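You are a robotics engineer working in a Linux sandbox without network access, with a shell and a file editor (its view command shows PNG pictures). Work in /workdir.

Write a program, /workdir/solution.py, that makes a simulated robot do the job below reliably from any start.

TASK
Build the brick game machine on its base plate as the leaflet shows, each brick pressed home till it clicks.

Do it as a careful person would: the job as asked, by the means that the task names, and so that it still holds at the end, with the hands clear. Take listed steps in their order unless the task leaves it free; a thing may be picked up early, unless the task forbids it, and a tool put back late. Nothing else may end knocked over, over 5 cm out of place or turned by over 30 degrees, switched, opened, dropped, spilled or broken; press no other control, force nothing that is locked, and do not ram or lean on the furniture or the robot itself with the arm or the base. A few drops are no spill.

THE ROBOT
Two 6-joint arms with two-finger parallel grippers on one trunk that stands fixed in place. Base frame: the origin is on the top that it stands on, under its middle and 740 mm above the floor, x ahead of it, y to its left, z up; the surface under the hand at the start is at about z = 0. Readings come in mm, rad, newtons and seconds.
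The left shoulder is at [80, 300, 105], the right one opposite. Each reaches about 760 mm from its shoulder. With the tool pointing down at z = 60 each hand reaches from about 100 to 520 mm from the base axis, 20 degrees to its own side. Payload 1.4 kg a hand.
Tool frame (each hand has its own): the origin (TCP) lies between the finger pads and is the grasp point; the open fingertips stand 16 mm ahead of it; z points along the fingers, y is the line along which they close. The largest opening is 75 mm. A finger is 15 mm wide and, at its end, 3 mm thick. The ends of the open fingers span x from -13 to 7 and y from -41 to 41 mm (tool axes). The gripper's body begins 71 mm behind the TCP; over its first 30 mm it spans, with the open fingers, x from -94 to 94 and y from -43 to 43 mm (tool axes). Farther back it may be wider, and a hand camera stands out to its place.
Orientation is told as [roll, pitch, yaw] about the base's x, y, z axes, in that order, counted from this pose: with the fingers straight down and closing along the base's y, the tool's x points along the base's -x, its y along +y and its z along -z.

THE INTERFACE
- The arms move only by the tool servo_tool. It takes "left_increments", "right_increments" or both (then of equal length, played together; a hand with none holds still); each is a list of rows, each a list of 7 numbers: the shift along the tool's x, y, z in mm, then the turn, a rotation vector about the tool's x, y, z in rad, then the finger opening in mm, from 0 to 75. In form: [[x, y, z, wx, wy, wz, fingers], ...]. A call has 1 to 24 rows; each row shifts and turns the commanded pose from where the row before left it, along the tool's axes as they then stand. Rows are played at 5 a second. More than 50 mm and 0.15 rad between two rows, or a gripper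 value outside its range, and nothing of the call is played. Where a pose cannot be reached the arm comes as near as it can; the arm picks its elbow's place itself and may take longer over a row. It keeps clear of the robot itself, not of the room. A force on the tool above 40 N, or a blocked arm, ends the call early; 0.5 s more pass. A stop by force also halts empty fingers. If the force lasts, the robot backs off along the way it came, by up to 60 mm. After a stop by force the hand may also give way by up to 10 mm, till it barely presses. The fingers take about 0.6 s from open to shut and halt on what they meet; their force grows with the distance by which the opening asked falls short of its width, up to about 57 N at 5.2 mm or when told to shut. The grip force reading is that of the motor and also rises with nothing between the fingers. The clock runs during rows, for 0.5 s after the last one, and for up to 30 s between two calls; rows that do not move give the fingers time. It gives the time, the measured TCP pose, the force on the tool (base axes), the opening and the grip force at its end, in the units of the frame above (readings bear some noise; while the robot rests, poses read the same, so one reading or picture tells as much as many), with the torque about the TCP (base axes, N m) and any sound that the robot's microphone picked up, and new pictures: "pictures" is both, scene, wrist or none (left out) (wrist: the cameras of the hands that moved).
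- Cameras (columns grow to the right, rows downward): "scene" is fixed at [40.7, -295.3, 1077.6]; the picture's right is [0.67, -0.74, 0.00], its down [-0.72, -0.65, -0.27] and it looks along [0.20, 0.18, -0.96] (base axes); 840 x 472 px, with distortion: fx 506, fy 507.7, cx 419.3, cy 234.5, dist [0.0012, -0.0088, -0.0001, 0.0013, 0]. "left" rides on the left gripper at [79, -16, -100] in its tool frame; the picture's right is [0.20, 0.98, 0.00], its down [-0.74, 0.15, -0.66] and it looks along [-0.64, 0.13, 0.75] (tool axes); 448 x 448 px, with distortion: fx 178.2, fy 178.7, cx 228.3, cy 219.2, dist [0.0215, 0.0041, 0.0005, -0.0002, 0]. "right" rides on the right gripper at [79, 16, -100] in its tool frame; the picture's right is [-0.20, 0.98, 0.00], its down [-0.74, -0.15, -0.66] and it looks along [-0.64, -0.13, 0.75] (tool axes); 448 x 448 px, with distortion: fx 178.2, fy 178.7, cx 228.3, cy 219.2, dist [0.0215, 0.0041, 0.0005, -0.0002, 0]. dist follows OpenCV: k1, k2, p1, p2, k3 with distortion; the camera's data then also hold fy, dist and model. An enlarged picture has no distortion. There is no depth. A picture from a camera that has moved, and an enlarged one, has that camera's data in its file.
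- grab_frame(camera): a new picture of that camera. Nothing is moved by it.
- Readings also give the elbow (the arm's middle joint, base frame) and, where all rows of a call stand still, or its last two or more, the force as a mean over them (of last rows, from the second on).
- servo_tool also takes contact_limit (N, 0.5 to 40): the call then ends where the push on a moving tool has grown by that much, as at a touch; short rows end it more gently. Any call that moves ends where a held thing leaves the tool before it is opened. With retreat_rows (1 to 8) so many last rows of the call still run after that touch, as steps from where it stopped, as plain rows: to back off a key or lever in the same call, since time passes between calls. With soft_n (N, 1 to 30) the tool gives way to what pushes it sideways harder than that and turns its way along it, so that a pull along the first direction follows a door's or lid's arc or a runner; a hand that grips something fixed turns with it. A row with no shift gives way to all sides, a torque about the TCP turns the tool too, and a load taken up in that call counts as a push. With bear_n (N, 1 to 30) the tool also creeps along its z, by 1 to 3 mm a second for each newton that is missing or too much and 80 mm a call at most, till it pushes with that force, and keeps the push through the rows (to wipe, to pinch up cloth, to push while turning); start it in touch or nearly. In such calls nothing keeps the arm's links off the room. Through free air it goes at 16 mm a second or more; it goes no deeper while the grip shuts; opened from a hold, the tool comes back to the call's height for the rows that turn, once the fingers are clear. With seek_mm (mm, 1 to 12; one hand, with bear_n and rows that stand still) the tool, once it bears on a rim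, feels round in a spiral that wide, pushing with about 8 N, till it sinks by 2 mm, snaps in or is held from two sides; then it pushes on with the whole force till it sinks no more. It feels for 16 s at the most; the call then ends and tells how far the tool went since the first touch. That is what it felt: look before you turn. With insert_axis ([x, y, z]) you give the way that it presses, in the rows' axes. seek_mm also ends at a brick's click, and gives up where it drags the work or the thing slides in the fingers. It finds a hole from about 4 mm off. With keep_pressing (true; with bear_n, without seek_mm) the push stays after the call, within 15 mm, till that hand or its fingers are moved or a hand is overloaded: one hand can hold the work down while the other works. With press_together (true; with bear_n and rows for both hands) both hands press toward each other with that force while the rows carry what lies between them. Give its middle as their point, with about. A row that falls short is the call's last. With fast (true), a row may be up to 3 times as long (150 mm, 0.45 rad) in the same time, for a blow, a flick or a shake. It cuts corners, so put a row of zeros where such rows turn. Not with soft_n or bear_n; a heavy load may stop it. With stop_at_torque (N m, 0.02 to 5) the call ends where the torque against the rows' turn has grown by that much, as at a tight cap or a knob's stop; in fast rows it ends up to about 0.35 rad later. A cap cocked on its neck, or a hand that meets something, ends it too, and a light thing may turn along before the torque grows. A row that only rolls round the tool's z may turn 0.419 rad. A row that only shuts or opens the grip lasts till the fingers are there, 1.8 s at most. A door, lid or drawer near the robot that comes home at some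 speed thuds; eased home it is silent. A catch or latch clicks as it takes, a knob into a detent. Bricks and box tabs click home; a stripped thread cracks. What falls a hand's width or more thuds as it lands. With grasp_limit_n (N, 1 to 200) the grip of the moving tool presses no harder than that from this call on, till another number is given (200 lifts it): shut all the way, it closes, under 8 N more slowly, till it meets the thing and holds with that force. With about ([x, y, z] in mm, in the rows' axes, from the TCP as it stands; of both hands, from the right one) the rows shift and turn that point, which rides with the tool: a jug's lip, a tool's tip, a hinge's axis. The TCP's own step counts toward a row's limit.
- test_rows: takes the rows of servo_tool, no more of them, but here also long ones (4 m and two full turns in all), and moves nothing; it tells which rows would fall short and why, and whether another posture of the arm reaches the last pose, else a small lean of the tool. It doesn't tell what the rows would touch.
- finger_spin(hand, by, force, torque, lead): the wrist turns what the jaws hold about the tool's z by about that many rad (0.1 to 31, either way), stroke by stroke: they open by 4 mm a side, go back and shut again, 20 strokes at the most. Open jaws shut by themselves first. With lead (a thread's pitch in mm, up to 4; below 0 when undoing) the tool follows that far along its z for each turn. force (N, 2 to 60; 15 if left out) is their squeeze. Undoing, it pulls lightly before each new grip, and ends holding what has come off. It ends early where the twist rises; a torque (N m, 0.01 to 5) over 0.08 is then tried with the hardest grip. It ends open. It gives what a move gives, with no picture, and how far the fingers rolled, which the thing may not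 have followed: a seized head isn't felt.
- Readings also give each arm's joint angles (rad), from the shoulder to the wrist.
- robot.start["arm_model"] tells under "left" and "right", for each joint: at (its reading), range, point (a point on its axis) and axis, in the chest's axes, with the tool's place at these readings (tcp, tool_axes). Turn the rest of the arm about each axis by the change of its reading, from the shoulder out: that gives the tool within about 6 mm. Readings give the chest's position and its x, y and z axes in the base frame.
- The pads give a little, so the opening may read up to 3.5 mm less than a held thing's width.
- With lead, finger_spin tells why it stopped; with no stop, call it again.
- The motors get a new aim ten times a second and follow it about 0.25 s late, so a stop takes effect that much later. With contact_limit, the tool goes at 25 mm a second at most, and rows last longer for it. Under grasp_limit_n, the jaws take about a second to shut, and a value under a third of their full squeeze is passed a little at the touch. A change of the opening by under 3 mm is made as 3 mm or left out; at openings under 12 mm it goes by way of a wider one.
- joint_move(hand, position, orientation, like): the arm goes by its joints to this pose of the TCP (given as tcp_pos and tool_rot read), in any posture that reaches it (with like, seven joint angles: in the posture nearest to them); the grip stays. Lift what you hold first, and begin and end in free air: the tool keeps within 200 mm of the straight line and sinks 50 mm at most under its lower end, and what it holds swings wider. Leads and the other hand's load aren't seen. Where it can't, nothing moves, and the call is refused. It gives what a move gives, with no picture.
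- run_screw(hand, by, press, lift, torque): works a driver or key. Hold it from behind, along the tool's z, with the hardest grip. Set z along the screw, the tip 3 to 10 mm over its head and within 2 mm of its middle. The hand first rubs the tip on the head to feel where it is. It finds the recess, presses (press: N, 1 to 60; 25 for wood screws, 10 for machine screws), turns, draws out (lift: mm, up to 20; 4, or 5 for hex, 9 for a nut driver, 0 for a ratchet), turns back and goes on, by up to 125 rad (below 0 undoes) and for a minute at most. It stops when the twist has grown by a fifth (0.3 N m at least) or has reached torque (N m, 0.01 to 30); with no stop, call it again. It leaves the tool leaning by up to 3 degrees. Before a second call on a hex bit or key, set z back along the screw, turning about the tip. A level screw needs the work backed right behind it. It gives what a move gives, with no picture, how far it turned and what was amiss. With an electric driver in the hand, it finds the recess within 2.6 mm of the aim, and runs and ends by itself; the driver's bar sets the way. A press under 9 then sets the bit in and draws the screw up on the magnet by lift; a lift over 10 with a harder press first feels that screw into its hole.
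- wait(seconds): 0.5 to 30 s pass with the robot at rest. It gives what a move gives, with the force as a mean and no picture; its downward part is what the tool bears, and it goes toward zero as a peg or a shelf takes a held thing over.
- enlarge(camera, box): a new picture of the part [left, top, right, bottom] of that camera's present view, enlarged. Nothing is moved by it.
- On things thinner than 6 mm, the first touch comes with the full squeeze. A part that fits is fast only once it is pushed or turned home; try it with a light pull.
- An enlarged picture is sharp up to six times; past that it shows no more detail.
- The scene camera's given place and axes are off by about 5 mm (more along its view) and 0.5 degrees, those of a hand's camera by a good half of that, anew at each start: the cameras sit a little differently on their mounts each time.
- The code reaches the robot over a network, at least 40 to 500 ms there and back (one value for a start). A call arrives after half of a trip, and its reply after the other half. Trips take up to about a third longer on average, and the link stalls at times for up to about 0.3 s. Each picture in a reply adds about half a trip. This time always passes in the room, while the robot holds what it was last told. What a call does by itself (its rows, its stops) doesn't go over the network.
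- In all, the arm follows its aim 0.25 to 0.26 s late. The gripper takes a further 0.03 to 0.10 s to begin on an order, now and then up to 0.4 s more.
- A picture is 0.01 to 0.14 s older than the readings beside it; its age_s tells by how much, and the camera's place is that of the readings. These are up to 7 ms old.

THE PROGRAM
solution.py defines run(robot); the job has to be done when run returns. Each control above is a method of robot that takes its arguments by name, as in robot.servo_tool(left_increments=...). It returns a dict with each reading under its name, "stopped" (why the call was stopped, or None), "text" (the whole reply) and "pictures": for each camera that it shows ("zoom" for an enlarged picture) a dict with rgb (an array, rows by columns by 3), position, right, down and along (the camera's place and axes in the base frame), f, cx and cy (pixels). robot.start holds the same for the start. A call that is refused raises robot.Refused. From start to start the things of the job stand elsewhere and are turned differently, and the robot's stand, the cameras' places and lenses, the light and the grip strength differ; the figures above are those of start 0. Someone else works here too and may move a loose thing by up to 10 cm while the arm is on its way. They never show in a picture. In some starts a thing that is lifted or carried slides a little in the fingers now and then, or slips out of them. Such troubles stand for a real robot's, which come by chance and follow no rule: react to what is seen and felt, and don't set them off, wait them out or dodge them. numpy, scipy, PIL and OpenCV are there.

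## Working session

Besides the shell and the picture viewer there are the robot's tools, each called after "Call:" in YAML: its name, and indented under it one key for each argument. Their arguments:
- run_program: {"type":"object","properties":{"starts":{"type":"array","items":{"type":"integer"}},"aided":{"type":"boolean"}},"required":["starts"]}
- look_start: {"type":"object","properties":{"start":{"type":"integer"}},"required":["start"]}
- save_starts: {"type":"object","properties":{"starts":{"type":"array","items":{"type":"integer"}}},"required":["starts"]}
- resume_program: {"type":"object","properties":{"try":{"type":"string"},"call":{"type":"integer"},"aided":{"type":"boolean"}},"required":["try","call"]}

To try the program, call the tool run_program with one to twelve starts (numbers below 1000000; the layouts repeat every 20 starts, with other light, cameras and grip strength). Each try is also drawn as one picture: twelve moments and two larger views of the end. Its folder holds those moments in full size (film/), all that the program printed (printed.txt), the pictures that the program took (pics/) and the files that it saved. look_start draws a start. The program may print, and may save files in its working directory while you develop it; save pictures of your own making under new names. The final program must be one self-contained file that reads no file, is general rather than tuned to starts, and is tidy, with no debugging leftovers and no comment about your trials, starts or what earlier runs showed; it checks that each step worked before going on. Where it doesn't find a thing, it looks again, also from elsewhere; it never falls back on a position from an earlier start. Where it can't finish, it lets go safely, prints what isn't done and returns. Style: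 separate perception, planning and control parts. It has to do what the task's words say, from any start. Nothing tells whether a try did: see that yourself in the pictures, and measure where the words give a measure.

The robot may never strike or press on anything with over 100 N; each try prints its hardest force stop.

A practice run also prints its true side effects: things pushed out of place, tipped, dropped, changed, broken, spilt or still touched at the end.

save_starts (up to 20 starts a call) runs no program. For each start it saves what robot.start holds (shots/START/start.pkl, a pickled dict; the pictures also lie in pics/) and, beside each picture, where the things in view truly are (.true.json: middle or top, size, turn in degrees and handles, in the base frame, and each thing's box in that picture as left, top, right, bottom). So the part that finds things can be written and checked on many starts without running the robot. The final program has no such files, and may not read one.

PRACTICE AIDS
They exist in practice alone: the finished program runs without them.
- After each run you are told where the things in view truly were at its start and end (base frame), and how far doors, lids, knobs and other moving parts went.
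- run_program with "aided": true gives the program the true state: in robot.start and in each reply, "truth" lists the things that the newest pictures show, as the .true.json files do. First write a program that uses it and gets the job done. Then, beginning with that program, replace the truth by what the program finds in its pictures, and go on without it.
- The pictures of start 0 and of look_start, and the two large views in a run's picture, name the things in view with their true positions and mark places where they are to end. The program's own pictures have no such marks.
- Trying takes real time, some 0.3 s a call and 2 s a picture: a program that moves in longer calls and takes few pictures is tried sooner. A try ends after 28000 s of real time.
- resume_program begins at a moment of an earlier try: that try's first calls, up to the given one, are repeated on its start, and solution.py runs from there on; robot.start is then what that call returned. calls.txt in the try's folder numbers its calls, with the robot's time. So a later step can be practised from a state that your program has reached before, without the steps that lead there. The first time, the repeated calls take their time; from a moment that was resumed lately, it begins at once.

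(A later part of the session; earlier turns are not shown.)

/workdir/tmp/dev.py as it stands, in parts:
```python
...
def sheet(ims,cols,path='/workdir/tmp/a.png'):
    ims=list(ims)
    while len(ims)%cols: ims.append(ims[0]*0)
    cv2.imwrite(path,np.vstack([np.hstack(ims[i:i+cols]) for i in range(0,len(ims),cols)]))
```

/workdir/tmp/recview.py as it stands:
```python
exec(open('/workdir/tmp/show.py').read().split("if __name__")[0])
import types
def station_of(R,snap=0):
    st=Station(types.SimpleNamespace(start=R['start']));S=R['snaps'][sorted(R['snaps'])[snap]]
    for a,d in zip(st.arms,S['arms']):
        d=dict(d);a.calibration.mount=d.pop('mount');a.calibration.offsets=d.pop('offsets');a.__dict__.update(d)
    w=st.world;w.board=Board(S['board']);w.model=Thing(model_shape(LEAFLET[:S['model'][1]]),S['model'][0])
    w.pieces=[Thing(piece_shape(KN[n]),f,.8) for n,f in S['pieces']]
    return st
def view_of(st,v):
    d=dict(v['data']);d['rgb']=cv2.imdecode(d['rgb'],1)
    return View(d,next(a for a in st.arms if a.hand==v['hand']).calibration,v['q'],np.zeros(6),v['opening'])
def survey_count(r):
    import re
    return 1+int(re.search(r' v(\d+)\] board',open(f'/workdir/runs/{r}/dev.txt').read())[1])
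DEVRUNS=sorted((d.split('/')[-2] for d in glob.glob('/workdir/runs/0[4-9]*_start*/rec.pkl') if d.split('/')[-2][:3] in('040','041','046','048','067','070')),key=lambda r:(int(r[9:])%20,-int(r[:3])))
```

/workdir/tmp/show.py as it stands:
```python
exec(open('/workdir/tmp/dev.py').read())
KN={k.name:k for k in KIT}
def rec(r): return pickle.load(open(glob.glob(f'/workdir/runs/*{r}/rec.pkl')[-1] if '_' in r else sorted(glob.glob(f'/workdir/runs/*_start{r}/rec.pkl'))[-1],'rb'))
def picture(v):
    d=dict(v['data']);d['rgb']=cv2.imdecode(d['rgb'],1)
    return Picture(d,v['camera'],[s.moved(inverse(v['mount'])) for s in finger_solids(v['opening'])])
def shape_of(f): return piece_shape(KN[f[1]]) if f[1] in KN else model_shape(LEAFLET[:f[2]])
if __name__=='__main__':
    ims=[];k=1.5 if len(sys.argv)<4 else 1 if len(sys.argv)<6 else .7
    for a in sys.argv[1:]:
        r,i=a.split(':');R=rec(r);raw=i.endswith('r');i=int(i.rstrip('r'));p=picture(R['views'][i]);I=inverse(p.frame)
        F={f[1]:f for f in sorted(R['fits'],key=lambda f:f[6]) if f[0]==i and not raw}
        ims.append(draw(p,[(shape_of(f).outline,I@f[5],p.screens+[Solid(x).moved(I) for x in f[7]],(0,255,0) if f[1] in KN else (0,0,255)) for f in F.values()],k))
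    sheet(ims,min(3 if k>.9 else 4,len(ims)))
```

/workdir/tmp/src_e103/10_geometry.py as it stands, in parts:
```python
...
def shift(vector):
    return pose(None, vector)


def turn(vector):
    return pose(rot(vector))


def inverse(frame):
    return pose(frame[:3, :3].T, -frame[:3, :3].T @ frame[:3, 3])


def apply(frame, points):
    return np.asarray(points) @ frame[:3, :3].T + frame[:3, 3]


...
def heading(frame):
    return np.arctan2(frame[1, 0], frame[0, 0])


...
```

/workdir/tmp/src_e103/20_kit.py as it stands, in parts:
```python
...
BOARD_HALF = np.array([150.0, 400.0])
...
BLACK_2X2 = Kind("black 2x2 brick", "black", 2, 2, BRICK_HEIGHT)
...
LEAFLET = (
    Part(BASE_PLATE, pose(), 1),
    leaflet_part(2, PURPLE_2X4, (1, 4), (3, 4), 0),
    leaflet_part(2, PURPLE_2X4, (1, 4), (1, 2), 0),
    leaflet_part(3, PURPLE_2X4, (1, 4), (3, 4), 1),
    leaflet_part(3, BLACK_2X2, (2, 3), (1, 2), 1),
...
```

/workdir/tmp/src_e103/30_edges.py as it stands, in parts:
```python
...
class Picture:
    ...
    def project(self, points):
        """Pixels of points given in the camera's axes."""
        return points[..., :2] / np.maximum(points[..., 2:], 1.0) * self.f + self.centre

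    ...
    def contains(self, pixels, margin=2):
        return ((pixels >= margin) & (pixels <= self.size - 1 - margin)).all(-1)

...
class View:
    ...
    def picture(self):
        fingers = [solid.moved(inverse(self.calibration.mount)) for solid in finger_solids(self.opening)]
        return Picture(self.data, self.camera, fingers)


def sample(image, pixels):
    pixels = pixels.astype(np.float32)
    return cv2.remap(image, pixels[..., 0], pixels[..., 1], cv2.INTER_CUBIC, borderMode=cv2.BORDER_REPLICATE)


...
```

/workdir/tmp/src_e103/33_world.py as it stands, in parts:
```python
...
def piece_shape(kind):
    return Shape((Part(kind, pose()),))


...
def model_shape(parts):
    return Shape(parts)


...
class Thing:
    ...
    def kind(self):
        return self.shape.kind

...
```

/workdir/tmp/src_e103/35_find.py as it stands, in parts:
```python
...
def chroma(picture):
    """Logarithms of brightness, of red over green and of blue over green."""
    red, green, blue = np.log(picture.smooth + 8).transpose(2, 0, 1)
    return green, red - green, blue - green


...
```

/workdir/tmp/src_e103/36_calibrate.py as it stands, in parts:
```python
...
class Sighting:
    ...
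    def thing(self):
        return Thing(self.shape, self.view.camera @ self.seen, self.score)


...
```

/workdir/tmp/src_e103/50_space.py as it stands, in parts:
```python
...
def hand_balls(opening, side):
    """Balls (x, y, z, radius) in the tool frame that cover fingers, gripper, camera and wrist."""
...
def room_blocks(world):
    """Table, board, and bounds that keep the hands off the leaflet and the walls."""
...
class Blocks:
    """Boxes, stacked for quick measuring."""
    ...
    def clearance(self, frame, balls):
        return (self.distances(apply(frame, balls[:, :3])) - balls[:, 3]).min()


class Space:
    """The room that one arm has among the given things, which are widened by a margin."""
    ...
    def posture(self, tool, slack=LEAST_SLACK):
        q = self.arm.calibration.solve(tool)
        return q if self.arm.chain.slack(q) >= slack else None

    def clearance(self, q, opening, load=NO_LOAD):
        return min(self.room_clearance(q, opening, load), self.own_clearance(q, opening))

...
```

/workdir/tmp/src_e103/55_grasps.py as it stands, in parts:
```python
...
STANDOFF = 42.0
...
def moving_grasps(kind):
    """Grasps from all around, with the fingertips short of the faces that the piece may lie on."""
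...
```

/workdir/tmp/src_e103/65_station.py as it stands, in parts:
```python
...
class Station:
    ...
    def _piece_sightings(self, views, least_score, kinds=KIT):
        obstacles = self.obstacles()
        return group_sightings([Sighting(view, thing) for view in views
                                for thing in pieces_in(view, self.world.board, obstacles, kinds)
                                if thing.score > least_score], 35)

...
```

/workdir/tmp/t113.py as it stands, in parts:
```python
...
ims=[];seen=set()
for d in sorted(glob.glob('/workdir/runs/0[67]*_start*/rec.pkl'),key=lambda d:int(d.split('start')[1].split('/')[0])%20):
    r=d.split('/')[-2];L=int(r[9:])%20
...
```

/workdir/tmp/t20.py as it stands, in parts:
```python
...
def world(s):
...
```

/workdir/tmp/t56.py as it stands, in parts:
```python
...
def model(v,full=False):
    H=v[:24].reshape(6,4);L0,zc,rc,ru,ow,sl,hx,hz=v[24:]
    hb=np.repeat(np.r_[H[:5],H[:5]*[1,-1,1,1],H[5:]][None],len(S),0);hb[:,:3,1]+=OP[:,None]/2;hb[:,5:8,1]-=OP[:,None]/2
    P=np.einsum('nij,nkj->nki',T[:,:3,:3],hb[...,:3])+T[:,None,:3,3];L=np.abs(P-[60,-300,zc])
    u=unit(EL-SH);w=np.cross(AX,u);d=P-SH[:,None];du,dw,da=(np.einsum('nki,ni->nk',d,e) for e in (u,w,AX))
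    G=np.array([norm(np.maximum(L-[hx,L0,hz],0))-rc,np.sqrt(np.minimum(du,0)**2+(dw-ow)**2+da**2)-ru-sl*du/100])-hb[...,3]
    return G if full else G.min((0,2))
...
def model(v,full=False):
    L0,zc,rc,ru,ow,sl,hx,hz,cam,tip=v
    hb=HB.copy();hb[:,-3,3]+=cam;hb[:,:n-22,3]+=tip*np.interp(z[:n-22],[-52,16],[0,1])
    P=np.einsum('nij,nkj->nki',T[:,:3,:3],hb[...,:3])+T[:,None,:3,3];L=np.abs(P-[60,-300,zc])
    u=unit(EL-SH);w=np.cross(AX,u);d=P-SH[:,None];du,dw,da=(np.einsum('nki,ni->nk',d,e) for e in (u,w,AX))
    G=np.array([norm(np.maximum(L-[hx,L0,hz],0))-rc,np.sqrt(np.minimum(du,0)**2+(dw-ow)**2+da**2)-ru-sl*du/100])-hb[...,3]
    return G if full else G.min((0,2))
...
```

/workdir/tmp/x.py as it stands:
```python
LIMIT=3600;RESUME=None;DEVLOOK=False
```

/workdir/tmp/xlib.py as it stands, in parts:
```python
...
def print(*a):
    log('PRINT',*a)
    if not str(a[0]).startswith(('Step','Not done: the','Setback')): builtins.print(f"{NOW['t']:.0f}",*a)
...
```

```bash
cd /workdir && cat > tmp/t115.py <<'E'
exec(open('/workdir/tmp/recview.py').read())
R=rec('070_start1305');st=station_of(R);w=st.world
w.model=Thing(model_shape(LEAFLET[:4]),w.model.frame)
p=Thing(piece_shape(BLACK_2X2),shift([566,351,0])@turn(Z*np.radians(87)),.8)
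print(w.board.frame[:3,3],BOARD_HALF,heading(w.board.frame))
arm=[a for a in st.arms if a.hand=='left'][0]
sp=Space(arm,st.arms,w,[],2.0)
rb=room_blocks(w)
for g in moving_grasps(BLACK_2X2):
    tool=p.frame@g.tool
    if 1+tool[2,2]>0.5: continue
    q=sp.posture(tool);ab=sp.posture(shift(STANDOFF*Z)@tool)
    if q is None or ab is None: print(g.facing,round(g.pitch,2),'unreach',q is None,ab is None);continue
    print(g.facing,round(g.pitch,2),np.round(tool[:3,2],2),[round(Blocks([b]).clearance(tool,hand_balls(round(g.opening),1))) for b in rb])
E
python3 tmp/t115.py; ls shots | head -30; cat shots/5/pics/*scene*.true.json | head -c 1500; ls shots/5 shots/5/pics
```

```text
[336.  84.   0.] [150. 400.] 0.0
0 -1.05 unreach True True
0 -0.87 unreach True True
0 -0.7 unreach False True
0 -0.52 unreach False True
0 -0.35 unreach True True
0 -0.17 unreach True True
0 0.0 unreach True True
0 0.17 unreach True True
0 0.35 unreach True True
0 0.52 unreach True True
0 0.7 unreach True True
0 0.87 unreach True True
0 1.05 unreach True True
1 -1.05 unreach True True
1 -0.87 unreach True True
1 -0.7 unreach True True
1 -0.52 unreach True True
1 -0.35 unreach True True
1 -0.17 unreach True True
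1 0.0 unreach True True
1 0.17 unreach True True
1 0.35 unreach True True
1 0.52 unreach True True
1 0.7 unreach True True
1 0.87 unreach True True
1 1.05 unreach True True
2 -1.05 unreach True True
2 -0.87 unreach True True
2 -0.7 unreach True True
2 -0.52 unreach True True
2 -0.35 unreach True True
2 -0.17 unreach True True
2 0.0 unreach True True
2 0.17 unreach False True
2 0.35 unreach False True
2 0.52 unreach False True
2 0.7 unreach False True
2 0.87 unreach True True
2 1.05 unreach True True
3 -1.05 [ 0.86 -0.05 -0.5 ] [-19, -28, -10, 72, 216, 754]
3 -0.87 [ 0.76 -0.04 -0.64] [6, -3, -22, 62, 216, 753]
3 -0.7 [ 0.64 -0.03 -0.77] [6, 22, -24, 42, 217, 751]
3 -0.52 [ 0.5  -0.03 -0.87] [6, 45, -24, 23, 217, 751]
3 -0.35 [ 0.34 -0.02 -0.94] [6, 67, -25, 6, 218, 750]
3 -0.17 unreach True True
3 0.0 unreach True True
3 0.17 unreach True True
3 0.35 unreach True True
3 0.52 unreach True True
3 0.7 unreach True True
3 0.87 unreach True True
3 1.05 unreach True True
0
1
10
11
12
13
14
15
16
17
18
19
2
224
244
3
4
5
6
7
8
804
812
813
9
{"time_s": 0.0, "things": [{"name": "grey base plate", "centre": [318.0, 129.0, 14.0], "size": [96.0, 96.0, 11.0], "yaw": -75.0, "tilt": 0, "foot_top_z": [9.0, 20.0], "box": [395, 173, 453, 229]}, {"name": "purple two-by-four brick", "centre": [338.0, 477.0, 21.0], "size": [64.0, 32.0, 23.0], "yaw": -67.0, "tilt": 0, "foot_top_z": [9.0, 32.0], "box": [265, 243, 297, 275]}, {"name": "purple two-by-four brick", "centre": [346.0, 247.0, 21.0], "size": [64.0, 32.0, 23.0], "yaw": -149.0, "tilt": 0, "foot_top_z": [9.0, 32.0]}, {"name": "black two-by-two brick", "centre": [490.0, 382.0, 16.0], "size": [32.0, 32.0, 23.0], "yaw": 90.0, "tilt": 19, "foot_top_z": [0.0, 32.0], "box": [284, 174, 303, 194]}, {"name": "purple two-by-four brick", "centre":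 [335.0, 378.0, 21.0], "size": [64.0, 32.0, 23.0], "yaw": 37.0, "tilt": 0, "foot_top_z": [9.0, 32.0], "box": [306, 228, 338, 254]}, {"name": "purple one-by-two brick", "centre": [90.0, -126.0, 12.0], "size": [32.0, 16.0, 23.0], "yaw": -175.0, "tilt": 0, "foot_top_z": [0.0, 23.0], "box": [563, 230, 578, 247]}, {"name": "purple one-by-two brick", "centre": [98.0, -48.0, 12.0], "size": [32.0, 16.0, 23.0], "yaw": -1.0, "tilt": 0, "foot_top_z": [0.0, 23.0], "box": [531, 242, 546, 259]}, {"name": "purple two-by-four brick", "centre": [454.0, 214.0, 21.0], "size": [64.0, 32.0, 23.0], "yaw": -125.0, "tilt": 0, "foot_top_z": [9.0, 32.0], "box": [350, 157, 380, 175]}, {"name": "purple two-by-four brick", "centre": [239.0, 484.0, 21.0], "size": [64.0,shots/5:
pics
start.pkl

shots/5/pics:
000_left.json
000_left.png
000_left.true.json
000_right.json
000_right.png
000_right.true.json
000_scene.json
000_scene.png
000_scene.true.json
```

View /workdir/runs/072_start1405/film.png

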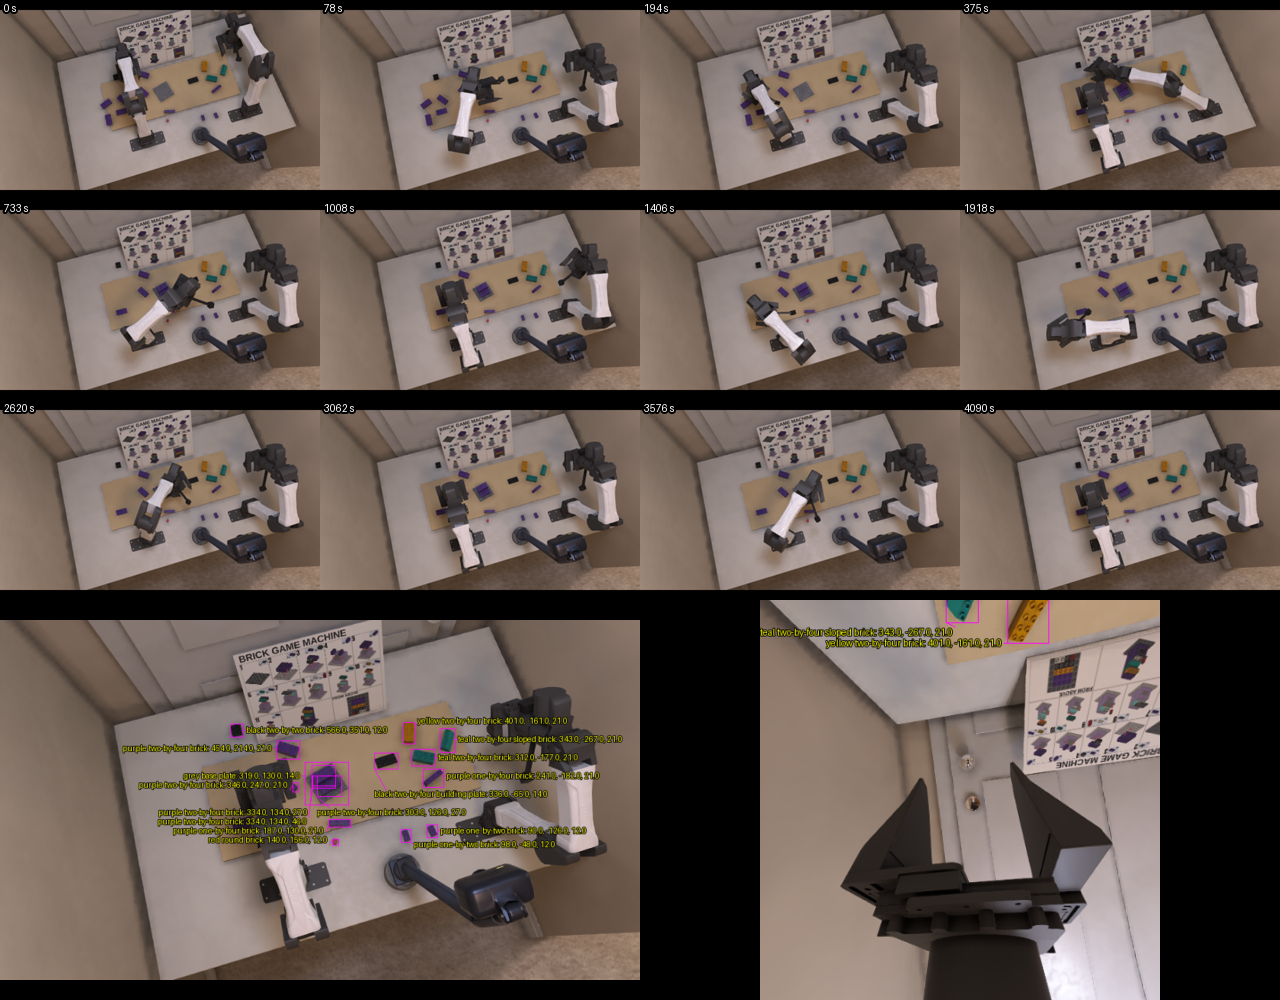

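```bash
cd /workdir && cat src/20_kit.py | sed -n 1,40p; cat src/10_geometry.py; grep -n "class Picture" -A62 src/30_edges.py; grep -n "class View" -A40 src/*.py | cut -d- -f3- | head -60; grep -n "def take" -A45 src/60_arm.py; grep -n "def sheet" -A12 tmp/show.py
```

```text
# =============================================================================
# The kit and the leaflet
# =============================================================================

PITCH = 16.0
BRICK_HEIGHT = 19.2
PLATE_HEIGHT = 6.4
SLOPE_LIP = 6.9
SIDE_PLAY = 0.3
WALL = 3.0
STUD_HEIGHT = 4.05
STUD_RADIUS = 4.7
HOLE_RADIUS = 2.88
STUD_CAPTURE = 0.85
BOARD_HEIGHT = 9.0
BOARD_HALF = np.array([150.0, 400.0])


class Kind:
    """A sort of piece. Its frame lies in the middle of its foot, x along it and z up."""

    def __init__(self, name, colour, length, width, height, form="box"):
        self.name, self.colour, self.height, self.form = name, colour, height, form
        self.look = colour, length, width, form
        self.half = np.array([length, width]) * PITCH / 2 - SIDE_PLAY
        a, b = self.half
        corners = box([-a, -b, 0], [a, b, height])
        self.studs = np.array([[(i - (length - 1) / 2) * PITCH, (j - (width - 1) / 2) * PITCH, height]
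                               for i in range(length) for j in range(width)])
        self.symmetry = 4 if length == width else 2
        if form == "slope":
            profile = [(-b, 0), (-b, SLOPE_LIP), (0, height), (b, height), (b, 0)]
            corners = [(x, y, z) for x in (-a, a) for y, z in profile]
            self.studs = self.studs[self.studs[:, 1] > 0]
            self.symmetry = 1
        elif form == "round":
            corners = np.concatenate([ring(24) * (a - 0.15) + level * Z for level in (0, height)])
            self.symmetry = 24


# =============================================================================
# Geometry
# =============================================================================

X, Y, Z = np.eye(3)
ORIGIN = np.zeros(3)


def rot(vector):
    return cv2.Rodrigues(np.asarray(vector, float))[0]


def rotvec(matrix):
    return Rotation.from_matrix(matrix).as_rotvec()


def pose(rotation=None, position=ORIGIN):
    result = np.eye(4)
    if rotation is not None:
        result[:3, :3] = rotation
    result[:3, 3] = position
    return result


def shift(vector):
    return pose(None, vector)


def turn(vector):
    return pose(rot(vector))


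def inverse(frame):
    return pose(frame[:3, :3].T, -frame[:3, :3].T @ frame[:3, 3])


def apply(frame, points):
    return np.asarray(points) @ frame[:3, :3].T + frame[:3, 3]


def twisted(frame, twist):
    return frame @ pose(rot(twist[3:]), twist[:3])


def twist_between(start, end):
    step = inverse(start) @ end
    return np.r_[step[:3, 3], rotvec(step[:3, :3])]


def norm(vectors):
    return np.linalg.norm(vectors, axis=-1)


def unit(vectors):
    return vectors / np.maximum(norm(vectors), 1e-9)[..., None]


def wrap(angle, period=2 * np.pi):
    return (angle + period / 2) % period - period / 2


def heading(frame):
    return np.arctan2(frame[1, 0], frame[0, 0])


def ring(count):
    angles = (np.arange(count) + 0.5) * 2 * np.pi / count
    return np.c_[np.cos(angles), np.sin(angles), np.zeros(count)]


def box(low, high):
    return np.array(list(itertools.product(*zip(low, high))), float)


class Solid:
    """A convex body, given by its corners and the planes of its faces."""

    def __init__(self, corners, planes=None):
        self.corners = np.asarray(corners, float)
        if planes is None:
            planes = np.unique(ConvexHull(self.corners).equations.round(6) + 0.0, axis=0)
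        self.planes = planes

    def moved(self, frame):
        normals = self.planes[:, :3] @ frame[:3, :3].T
        return Solid(apply(frame, self.corners), np.c_[normals, self.planes[:, 3] - normals @ frame[:3, 3]])

    def distance(self, points):
        """How far the points lie outside of the farthest face plane."""
        return (points @ self.planes[:, :3].T + self.planes[:, 3]).max(-1)

    def blocks(self, points, eye, margin):
        """Whether the body, grown by the margin, lies between the points and the eye."""
        height = points @ self.planes[:, :3].T + self.planes[:, 3] - margin
        slope = (eye - points) @ self.planes[:, :3].T
        slope[np.abs(slope) < 1e-9] = 1e-9
        crossing = -height / slope
        enter = np.where(slope < 0, crossing, 0).max(1)
        leave = np.where(slope > 0, crossing, 1).min(1)
        return np.maximum(enter, 0) < np.minimum(leave, 1)
15:class Picture:
16-    """An enlarged picture with its camera's pose and the solids, in the camera's axes, that screen its view."""
17-
18-    def __init__(self, data, frame, screens=()):
19-        self.frame, self.screens = frame, list(screens)
20-        self.rgb = np.ascontiguousarray(data["rgb"])
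21-        self.f = data["f"]
22-        self.centre = np.array([data["cx"], data["cy"]])
23-        self.size = np.array(self.rgb.shape[1::-1])
24-        self.smooth = cv2.GaussianBlur(self.rgb.astype(np.float32), (0, 0), 0.8)
25-        self.slopes = [cv2.Sobel(self.smooth, -1, *order, scale=1 / 8) for order in ((1, 0), (0, 1))]
26-        self.grain = max(0.25, float(np.median(norm(self.slopes[0][::3, ::3]))))
27-        self._edge_maps = {}
28-
29-    @functools.cached_property
30-    def clarity(self):
31-        """The share of the usual edges that still show if the picture is dim and grainy."""
32-        return float(np.clip(1.15 - 10 * self.grain / max(np.median(self.smooth[::3, ::3].mean(2)), 1), 0.72, 1))
33-
34-    @functools.cached_property
35-    def halved(self):
36-        cx, cy = (self.centre - 0.5) / 2
37-        small = cv2.resize(self.rgb, None, fx=0.5, fy=0.5, interpolation=cv2.INTER_AREA)
38-        return Picture({"rgb": small, "f": self.f / 2, "cx": cx, "cy": cy}, self.frame, self.screens)
39-
40-    def project(self, points):
41-        """Pixels of points given in the camera's axes."""
42-        return points[..., :2] / np.maximum(points[..., 2:], 1.0) * self.f + self.centre
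43-
44-    def rays(self, pixels):
45-        flat = (np.asarray(pixels, float) - self.centre) / self.f
46-        return np.concatenate([flat, np.ones_like(flat[..., :1])], -1)
47-
48-    def on_level(self, pixels, height):
49-        """Where the rays of the pixels meet a level plane of the base frame."""
50-        rays = self.rays(pixels) @ self.frame[:3, :3].T
51-        return self.frame[:3, 3] + rays * (height - self.frame[2, 3]) / np.minimum(rays[..., 2:], -1e-3)
52-
53-    def contains(self, pixels, margin=2):
54-        return ((pixels >= margin) & (pixels <= self.size - 1 - margin)).all(-1)
55-
56-    def motion(self, frame, points):
57-        """Pixels of a body's points, and how they change with a twist of the body."""
58-        seen = apply(frame, points)
59-        by_shift = np.zeros((len(points), 2, 3))
60-        by_shift[:, 0, 0] = by_shift[:, 1, 1] = 1
61-        by_shift[:, :, 2] = -seen[:, :2] / seen[:, 2:]
62-        by_shift = by_shift @ frame[:3, :3] * (self.f / seen[:, 2])[:, None, None]
63-        return self.project(seen), np.concatenate([by_shift, np.cross(points[:, None], by_shift)], 2)
64-
65-    def sureness(self, slope, colour):
66-        """From 0 to 1: how clearly a slope of colour stands out from grain and shading."""
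67-        level = 2.2 * self.grain + 0.012 * colour.mean(-1)
68-        return slope ** 2 / (slope ** 2 + level ** 2)
69-
70-    def edge_maps(self, blur):
71-        """Nearness of edges: a map for each direction of brightening, then for each line direction."""
72-        if blur not in self._edge_maps:
73-            dx, dy = self.slopes
74-            angle = 0.5 * np.arctan2(2 * (dx * dy).sum(2), (dx * dx - dy * dy).sum(2))
75-            across = dx * np.cos(angle)[..., None] + dy * np.sin(angle)[..., None]
76-            slope = norm(across)
77-            rows, columns = np.indices(slope.shape, np.float32)
src/30_edges.py:96:class View:
    """What a hand camera took, with the arm's state at that time."""
    data: dict
    calibration: Calibration
    q: np.ndarray
    push: np.ndarray
    opening: float

    @property
    def camera(self):
        return self.calibration.tool(self.q, self.push) @ self.calibration.mount

    def picture(self):
        fingers = [solid.moved(inverse(self.calibration.mount)) for solid in finger_solids(self.opening)]
        return Picture(self.data, self.camera, fingers)


def sample(image, pixels):
    pixels = pixels.astype(np.float32)
    return cv2.remap(image, pixels[..., 0], pixels[..., 1], cv2.INTER_CUBIC, borderMode=cv2.BORDER_REPLICATE)


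class Outline:
    """Points along the edges and stud rims of joined bodies; seams within one colour are left out."""

    def __init__(self, solids, colours, studs=np.zeros((0, 3)), hollow=None, flanks=False):
        self.solids = solids
        self.studs = studs[np.min([solid.distance(studs + Z) for solid in solids], 0) > 0]
        rows = []
        for solid, colour in zip(solids, colours):
            rows += self._edges(solid, [other for other, c in zip(solids, colours) if c == colour and other is not solid])
        for stud, outward in itertools.product(self.studs, ring(12)):
            along = np.cross(Z, outward)
            rows.append([*stud + outward * HOLE_RADIUS + STUD_HEIGHT * Z, *along, *Z, *Z, RIM])
            rows.append([*stud + outward * STUD_RADIUS, *along, *outward, *Z, STUD_FOOT])
        for stud in studs if flanks else ():
            circle = stud + ring(24) * STUD_RADIUS
            rows += self._edges(Solid(np.r_[circle, circle + STUD_HEIGHT * Z]), solids)
        if hollow:
            rows += [[*row[:6], *-Z, *-Z, HOLLOW] for row in self._edges(hollow, []) if abs(row[2]) < 0.01]
        rows = np.array(rows)
225:    def take(self, area):
226-        """A view of an area of the hand's picture, once the arm is at rest."""
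227-        for _ in range(3):
228-            data = self.robot.enlarge(camera=self.hand, box=list(area))["pictures"]["zoom"]
229-            view = View(data, self.calibration, self.q, self.push.copy(), self.opening)
230-            moved = twist_between(self.chain.forward(self.q) @ self.given_mount, camera_frame(data))
231-            if norm(moved[:3]) < 2 and norm(moved[3:]) < 0.013:
232-                break
233-            self.play([self.aim])
234-        return view
235-
236-    def look(self, points, margin=12.0):
237-        """A view that shows the given points of the base frame."""
238-        seen = apply(inverse(self.tool @ self.calibration.mount), points)
239-        flat = seen[:, :2] / np.maximum(seen[:, 2:], 30)
240-        flat *= 1 + self.lens["dist"][0] * (flat ** 2).sum(1, keepdims=True)
241-        size = np.array(self.lens["rgb"].shape[1::-1])
242-        pixels = np.clip(flat * self.lens["f"] + [self.lens["cx"], self.lens["cy"]], 0, size)
243-        side = int(np.clip(np.ptp(pixels, axis=0).max() + 2 * margin, size.min() / 5, size.min()))
244-        left, top = np.clip((pixels.min(0) + pixels.max(0) - side) / 2, 0, size - side).astype(int).tolist()
245-        return self.take([left, top, left + side, top + side])
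246-
247-
248-def tolerances(across, height, tilt, yaw):
249-    return np.array([across, across, height, tilt, tilt, yaw])
250-
251-
252-def within_tolerance(error, factor=1.0):
253-    return max(norm(error[:2]), abs(error[2]), norm(error[3:5]), abs(error[5])) < factor
```

```bash
cd /workdir && cat > tmp/t116.py <<'E'
exec(open("/workdir/tmp/recview.py").read())
import sys
lean=float(sys.argv[1])
ims=[];seen=set()
for d in sorted(glob.glob('/workdir/runs/0[67]*_start*/rec.pkl'),key=lambda d:int(d.split('start')[1].split('/')[0])%20):
    r=d.split('/')[-2];L=int(r[9:])%20
    if L in seen or r[:3] in('068','069'): continue
    seen.add(L);R=rec(r);B=R['views'][-1]['board']
    st=station_of(R);P=[view_of(st,v).picture() for v in R['views'][:survey_count(r)]]
    F=B@shift(180*X)@turn(lean*Y)
    h,y=np.mgrid[200:-20:-2.,400:-400:-2.];G=apply(F,np.dstack([0*h,y,h]).reshape(-1,3)).reshape(*h.shape,3)
    acc=np.zeros(h.shape+(3,));W=np.zeros(h.shape)
    for p in P:
        c=apply(inverse(p.frame),G);u=p.project(c);w=p.contains(u)&(c[...,2]>0)
        acc+=sample(p.rgb,u)*w[...,None];W+=w
    im=np.ascontiguousarray((acc/np.maximum(W,1)[...,None])[...,::-1]).astype(np.uint8)
    for k in(95,305):cv2.line(im,(k,100),(k,110),(0,255,0),1)
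    cv2.putText(im,f'{L} {r} y{B[1,3]:.0f}',(2,12),0,.45,(0,0,255));im[0]=im[:,0]=255
    ims.append(im)
sheet(ims,3)
E
python3 tmp/t116.py 0.25
```

```text
(no output)
```

View /workdir/tmp/a.png

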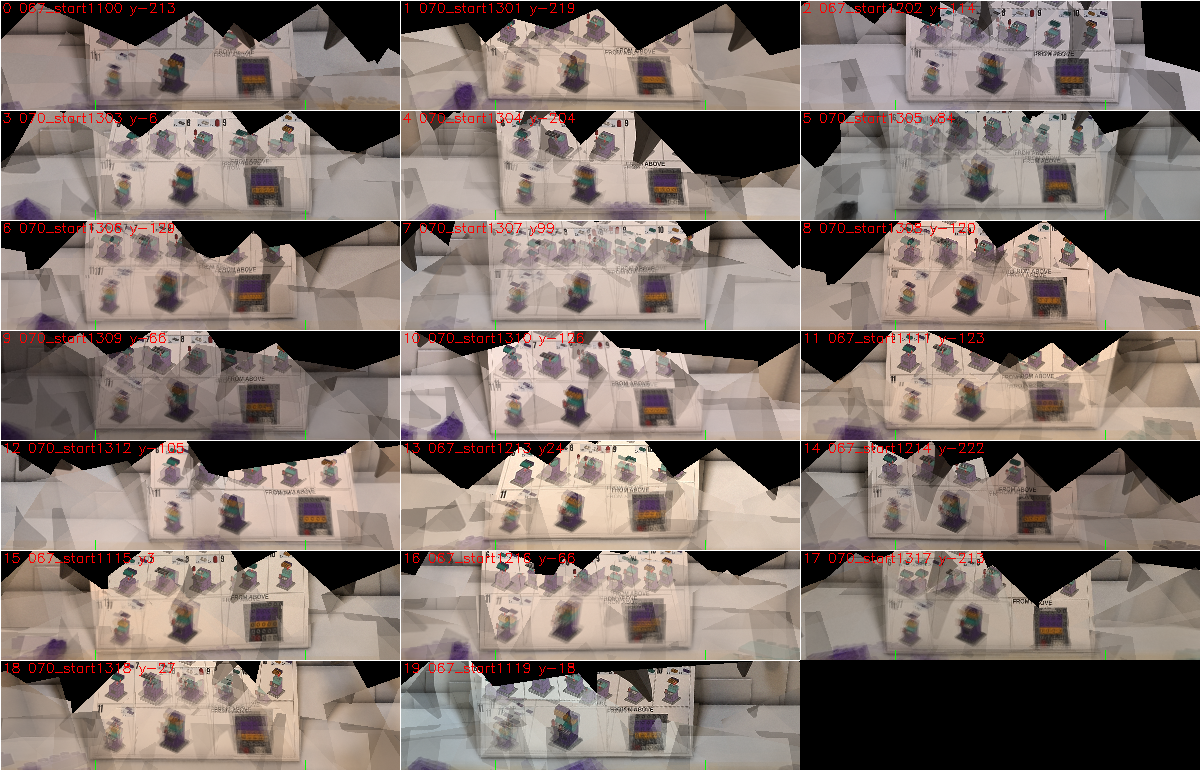

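```bash
cd /workdir && nproc && cat > tmp/t117.py <<'E'
exec(open("/workdir/tmp/recview.py").read())
from scipy.optimize import minimize
from multiprocessing import Pool
cv2.setNumThreads(1)
runs=[];seen=set()
for d in sorted(glob.glob('/workdir/runs/0[67]*_start*/rec.pkl'),key=lambda d:int(d.split('start')[1].split('/')[0])%20):
    r=d.split('/')[-2];L=int(r[9:])%20
    if L in seen or r[:3] in('068','069'): continue
    seen.add(L);runs.append(r)
def job(r):
    R=rec(r);B=R['views'][-1]['board']
    st=station_of(R);P=[view_of(st,v).picture() for v in R['views'][:survey_count(r)]]
    h,y=np.mgrid[200:-20:-2.,400:-400:-2.]
    Ls=[cv2.GaussianBlur(chroma(p)[0],(0,0),1.5) for p in P]
    def grid(v):
        F=B@shift((180+v[0])*X)@turn(v[2]/200*Z)@turn((0.25+v[1]/100)*Y)
        return apply(F,np.dstack([0*h,y,h]))
    keep=[i for i,p in enumerate(P) if p.contains(p.project(apply(inverse(p.frame),grid([0,0,0]))))[:100,100:300].mean()>.1]
    def f(v):
        G=grid(v)[:95,70:330];S=0;Q=0
        for i in keep:
            p=P[i];u=p.project(apply(inverse(p.frame),G));w=np.float32(p.contains(u));l=sample(Ls[i],u)*w
            d=np.clip(l-w*cv2.blur(l,(25,25))/(cv2.blur(w,(25,25))+1e-6),-.7,.7);S=S+d;Q=Q+d*d
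        return -(S*S-Q).sum()/Q.sum()
    o=minimize(f,[0,0,0],method='Nelder-Mead',options=dict(initial_simplex=np.r_[np.zeros((1,3)),np.eye(3)*8],xatol=.5,fatol=1,maxfev=70))
    v=o.x;G=grid(v);acc=np.zeros(h.shape+(3,));W=np.zeros(h.shape)
    for p in P:
        c=apply(inverse(p.frame),G);u=p.project(c);w=p.contains(u)&(c[...,2]>0)
        acc+=sample(p.rgb,u)*w[...,None];W+=w
    im=np.ascontiguousarray((acc/np.maximum(W,1)[...,None])[...,::-1]).astype(np.uint8)
    for k in(95,305):cv2.line(im,(k,100),(k,110),(0,255,0),1)
    im[0]=im[:,0]=255
    print(r,'x %.0f'%(180+v[0]),'lean %.3f'%(.25+v[1]/100),'yaw %.3f'%(v[2]/200),'board %.2f'%heading(B),B[:2,3],round(-o.fun,2),flush=True)
    return im
with Pool(4) as p: sheet(p.map(job,runs),3)
E
time OMP_NUM_THREADS=1 OPENBLAS_NUM_THREADS=1 python3 tmp/t117.py
```

```text
2
067_start1202 x 170 lean 0.607 yaw -0.006 board 0.01 [ 378. -114.] 1.54
070_start1306 x 176 lean 0.646 yaw 0.026 board -0.03 [ 315. -129.] 2.52
067_start1100 x 168 lean 0.494 yaw -0.039 board 0.00 [ 369. -213.] 1.76
070_start1304 x 169 lean 0.517 yaw -0.001 board 0.04 [ 396. -204.] 3.75
070_start1303 x 168 lean 0.519 yaw 0.003 board 0.00 [384.  -6.] 2.22
070_start1301 x 172 lean 0.598 yaw -0.046 board 0.04 [ 375. -219.] 2.33
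070_start1305 x 175 lean 0.530 yaw -0.016 board 0.00 [336.  84.] 2.35
070_start1307 x 175 lean 0.552 yaw 0.002 board 0.03 [366.  99.] 3.48
070_start1308 x 169 lean 0.573 yaw -0.028 board -0.01 [ 372. -120.] 2.83
070_start1310 x 163 lean 0.684 yaw 0.003 board -0.02 [ 372. -126.] 2.23
070_start1312 x 171 lean 0.562 yaw 0.014 board 0.03 [ 375. -105.] 2.13
067_start1214 x 173 lean 0.558 yaw -0.039 board 0.01 [ 375. -222.] 2.32
067_start1111 x 180 lean 0.571 yaw -0.001 board -0.03 [ 363. -123.] 2.94
070_start1309 x 175 lean 0.514 yaw -0.008 board -0.01 [372. -66.] 2.41
067_start1213 x 176 lean 0.592 yaw 0.010 board -0.03 [372.  24.] 2.92
067_start1115 x 175 lean 0.514 yaw 0.043 board 0.05 [372.   3.] 2.11
070_start1318 x 176 lean 0.549 yaw -0.005 board 0.00 [321. -27.] 3.08
067_start1216 x 177 lean 0.623 yaw -0.002 board 0.00 [330. -66.] 3.17
067_start1119 x 180 lean 0.539 yaw -0.014 board 0.00 [372. -18.] 1.34
070_start1317 x 167 lean 0.525 yaw -0.020 board 0.00 [ 375. -213.] 2.63
real	0m20.728s
user	0m36.290s
sys	0m2.363s
```

View /workdir/tmp/a.png

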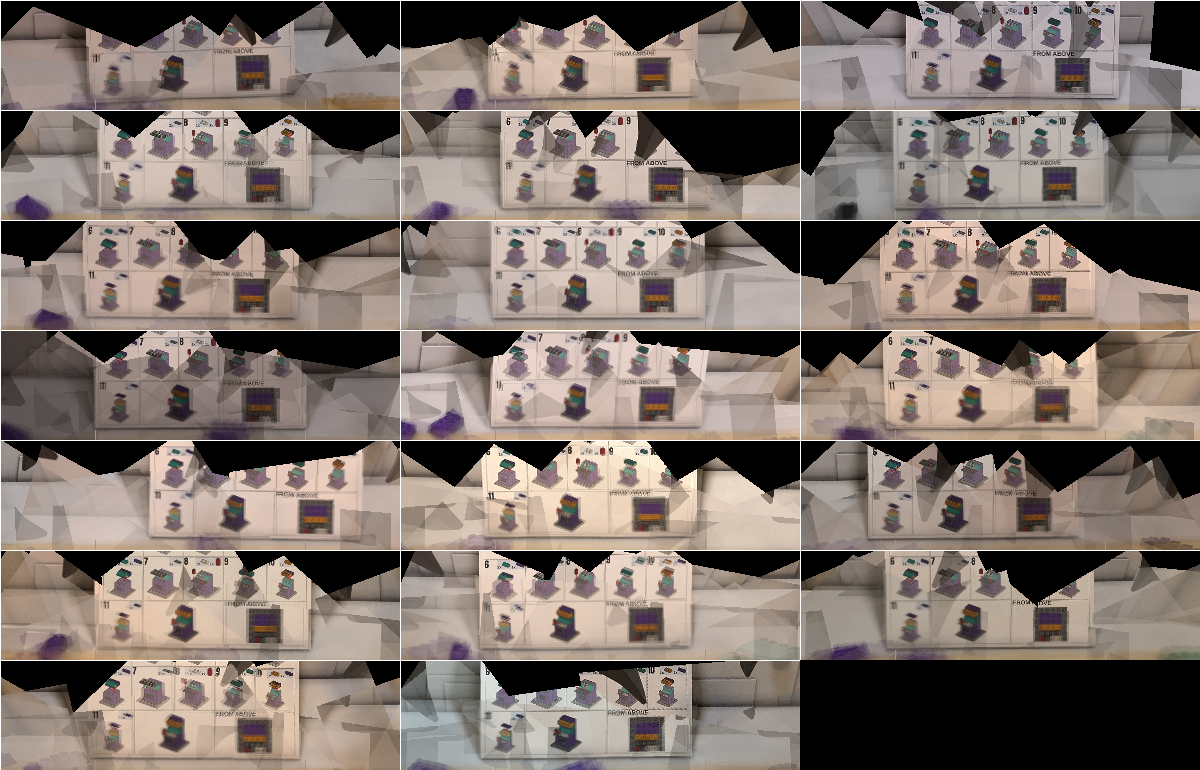

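```bash
cd /workdir && cat tmp/sub.py && cat mk.sh && head -20 tmp/show.py && cat > tmp/t118.py <<'E'
# survey findings on the recorded runs
exec(open("/workdir/tmp/recview.py").read())
from multiprocessing import Pool
import sys,pickle
cv2.setNumThreads(1)
runs=[r for r in DEVRUNS if r[:3] in('067','070')]
def job(r):
    R=rec(r);st=station_of(R);V=[view_of(st,v) for v in R['views'][:survey_count(r)]]
    V=[v for v in V if v.data['rgb'].shape[0]/v.data['f']>0.9]
    if 'find_leaflet' in globals(): st.world.board.leaflet_aside=find_leaflet([v.picture() for v in V],st.world.board)
    G=st._piece_sightings(V,0.4)
    return r,[(g[0].thing.kind.name,np.round(apply(inverse(st.world.board.frame),g[0].thing.centre)),round(g[0].thing.score,2)) for g in G]
with Pool(2) as p: pickle.dump(dict(p.map(job,runs,1)),open(sys.argv[1],'wb'))
E
cp -r src tmp/src_e103b; (time OMP_NUM_THREADS=1 OPENBLAS_NUM_THREADS=1 timeout 560 python3 tmp/t118.py tmp/sv_old.pkl) 2>&1 | tail
```

```text
def sub(f,*ps):
    s=open(f).read()
    for a,b in zip(ps[::2],ps[1::2]):
        if isinstance(a,tuple):
            i=s.index(a[0]);j=s.index(a[1],i) if a[1] else len(s);s=s[:i]+b+s[j:]
        else:
            assert a in s,a;s=s.replace(a,b)
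    open(f,'w').write(s)
cat src/[0-8]*.py tmp/xlib.py tmp/x.py > solution.py
exec(open('/workdir/tmp/dev.py').read())
KN={k.name:k for k in KIT}
def rec(r): return pickle.load(open(glob.glob(f'/workdir/runs/*{r}/rec.pkl')[-1] if '_' in r else sorted(glob.glob(f'/workdir/runs/*_start{r}/rec.pkl'))[-1],'rb'))
def picture(v):
    d=dict(v['data']);d['rgb']=cv2.imdecode(d['rgb'],1)
    return Picture(d,v['camera'],[s.moved(inverse(v['mount'])) for s in finger_solids(v['opening'])])
def shape_of(f): return piece_shape(KN[f[1]]) if f[1] in KN else model_shape(LEAFLET[:f[2]])
if __name__=='__main__':
    ims=[];k=1.5 if len(sys.argv)<4 else 1 if len(sys.argv)<6 else .7
    for a in sys.argv[1:]:
        r,i=a.split(':');R=rec(r);raw=i.endswith('r');i=int(i.rstrip('r'));p=picture(R['views'][i]);I=inverse(p.frame)
        F={f[1]:f for f in sorted(R['fits'],key=lambda f:f[6]) if f[0]==i and not raw}
        ims.append(draw(p,[(shape_of(f).outline,I@f[5],p.screens+[Solid(x).moved(I) for x in f[7]],(0,255,0) if f[1] in KN else (0,0,255)) for f in F.values()],k))
    sheet(ims,min(3 if k>.9 else 4,len(ims)))

real	8m22.736s
user	16m4.403s
sys	0m10.419s
```

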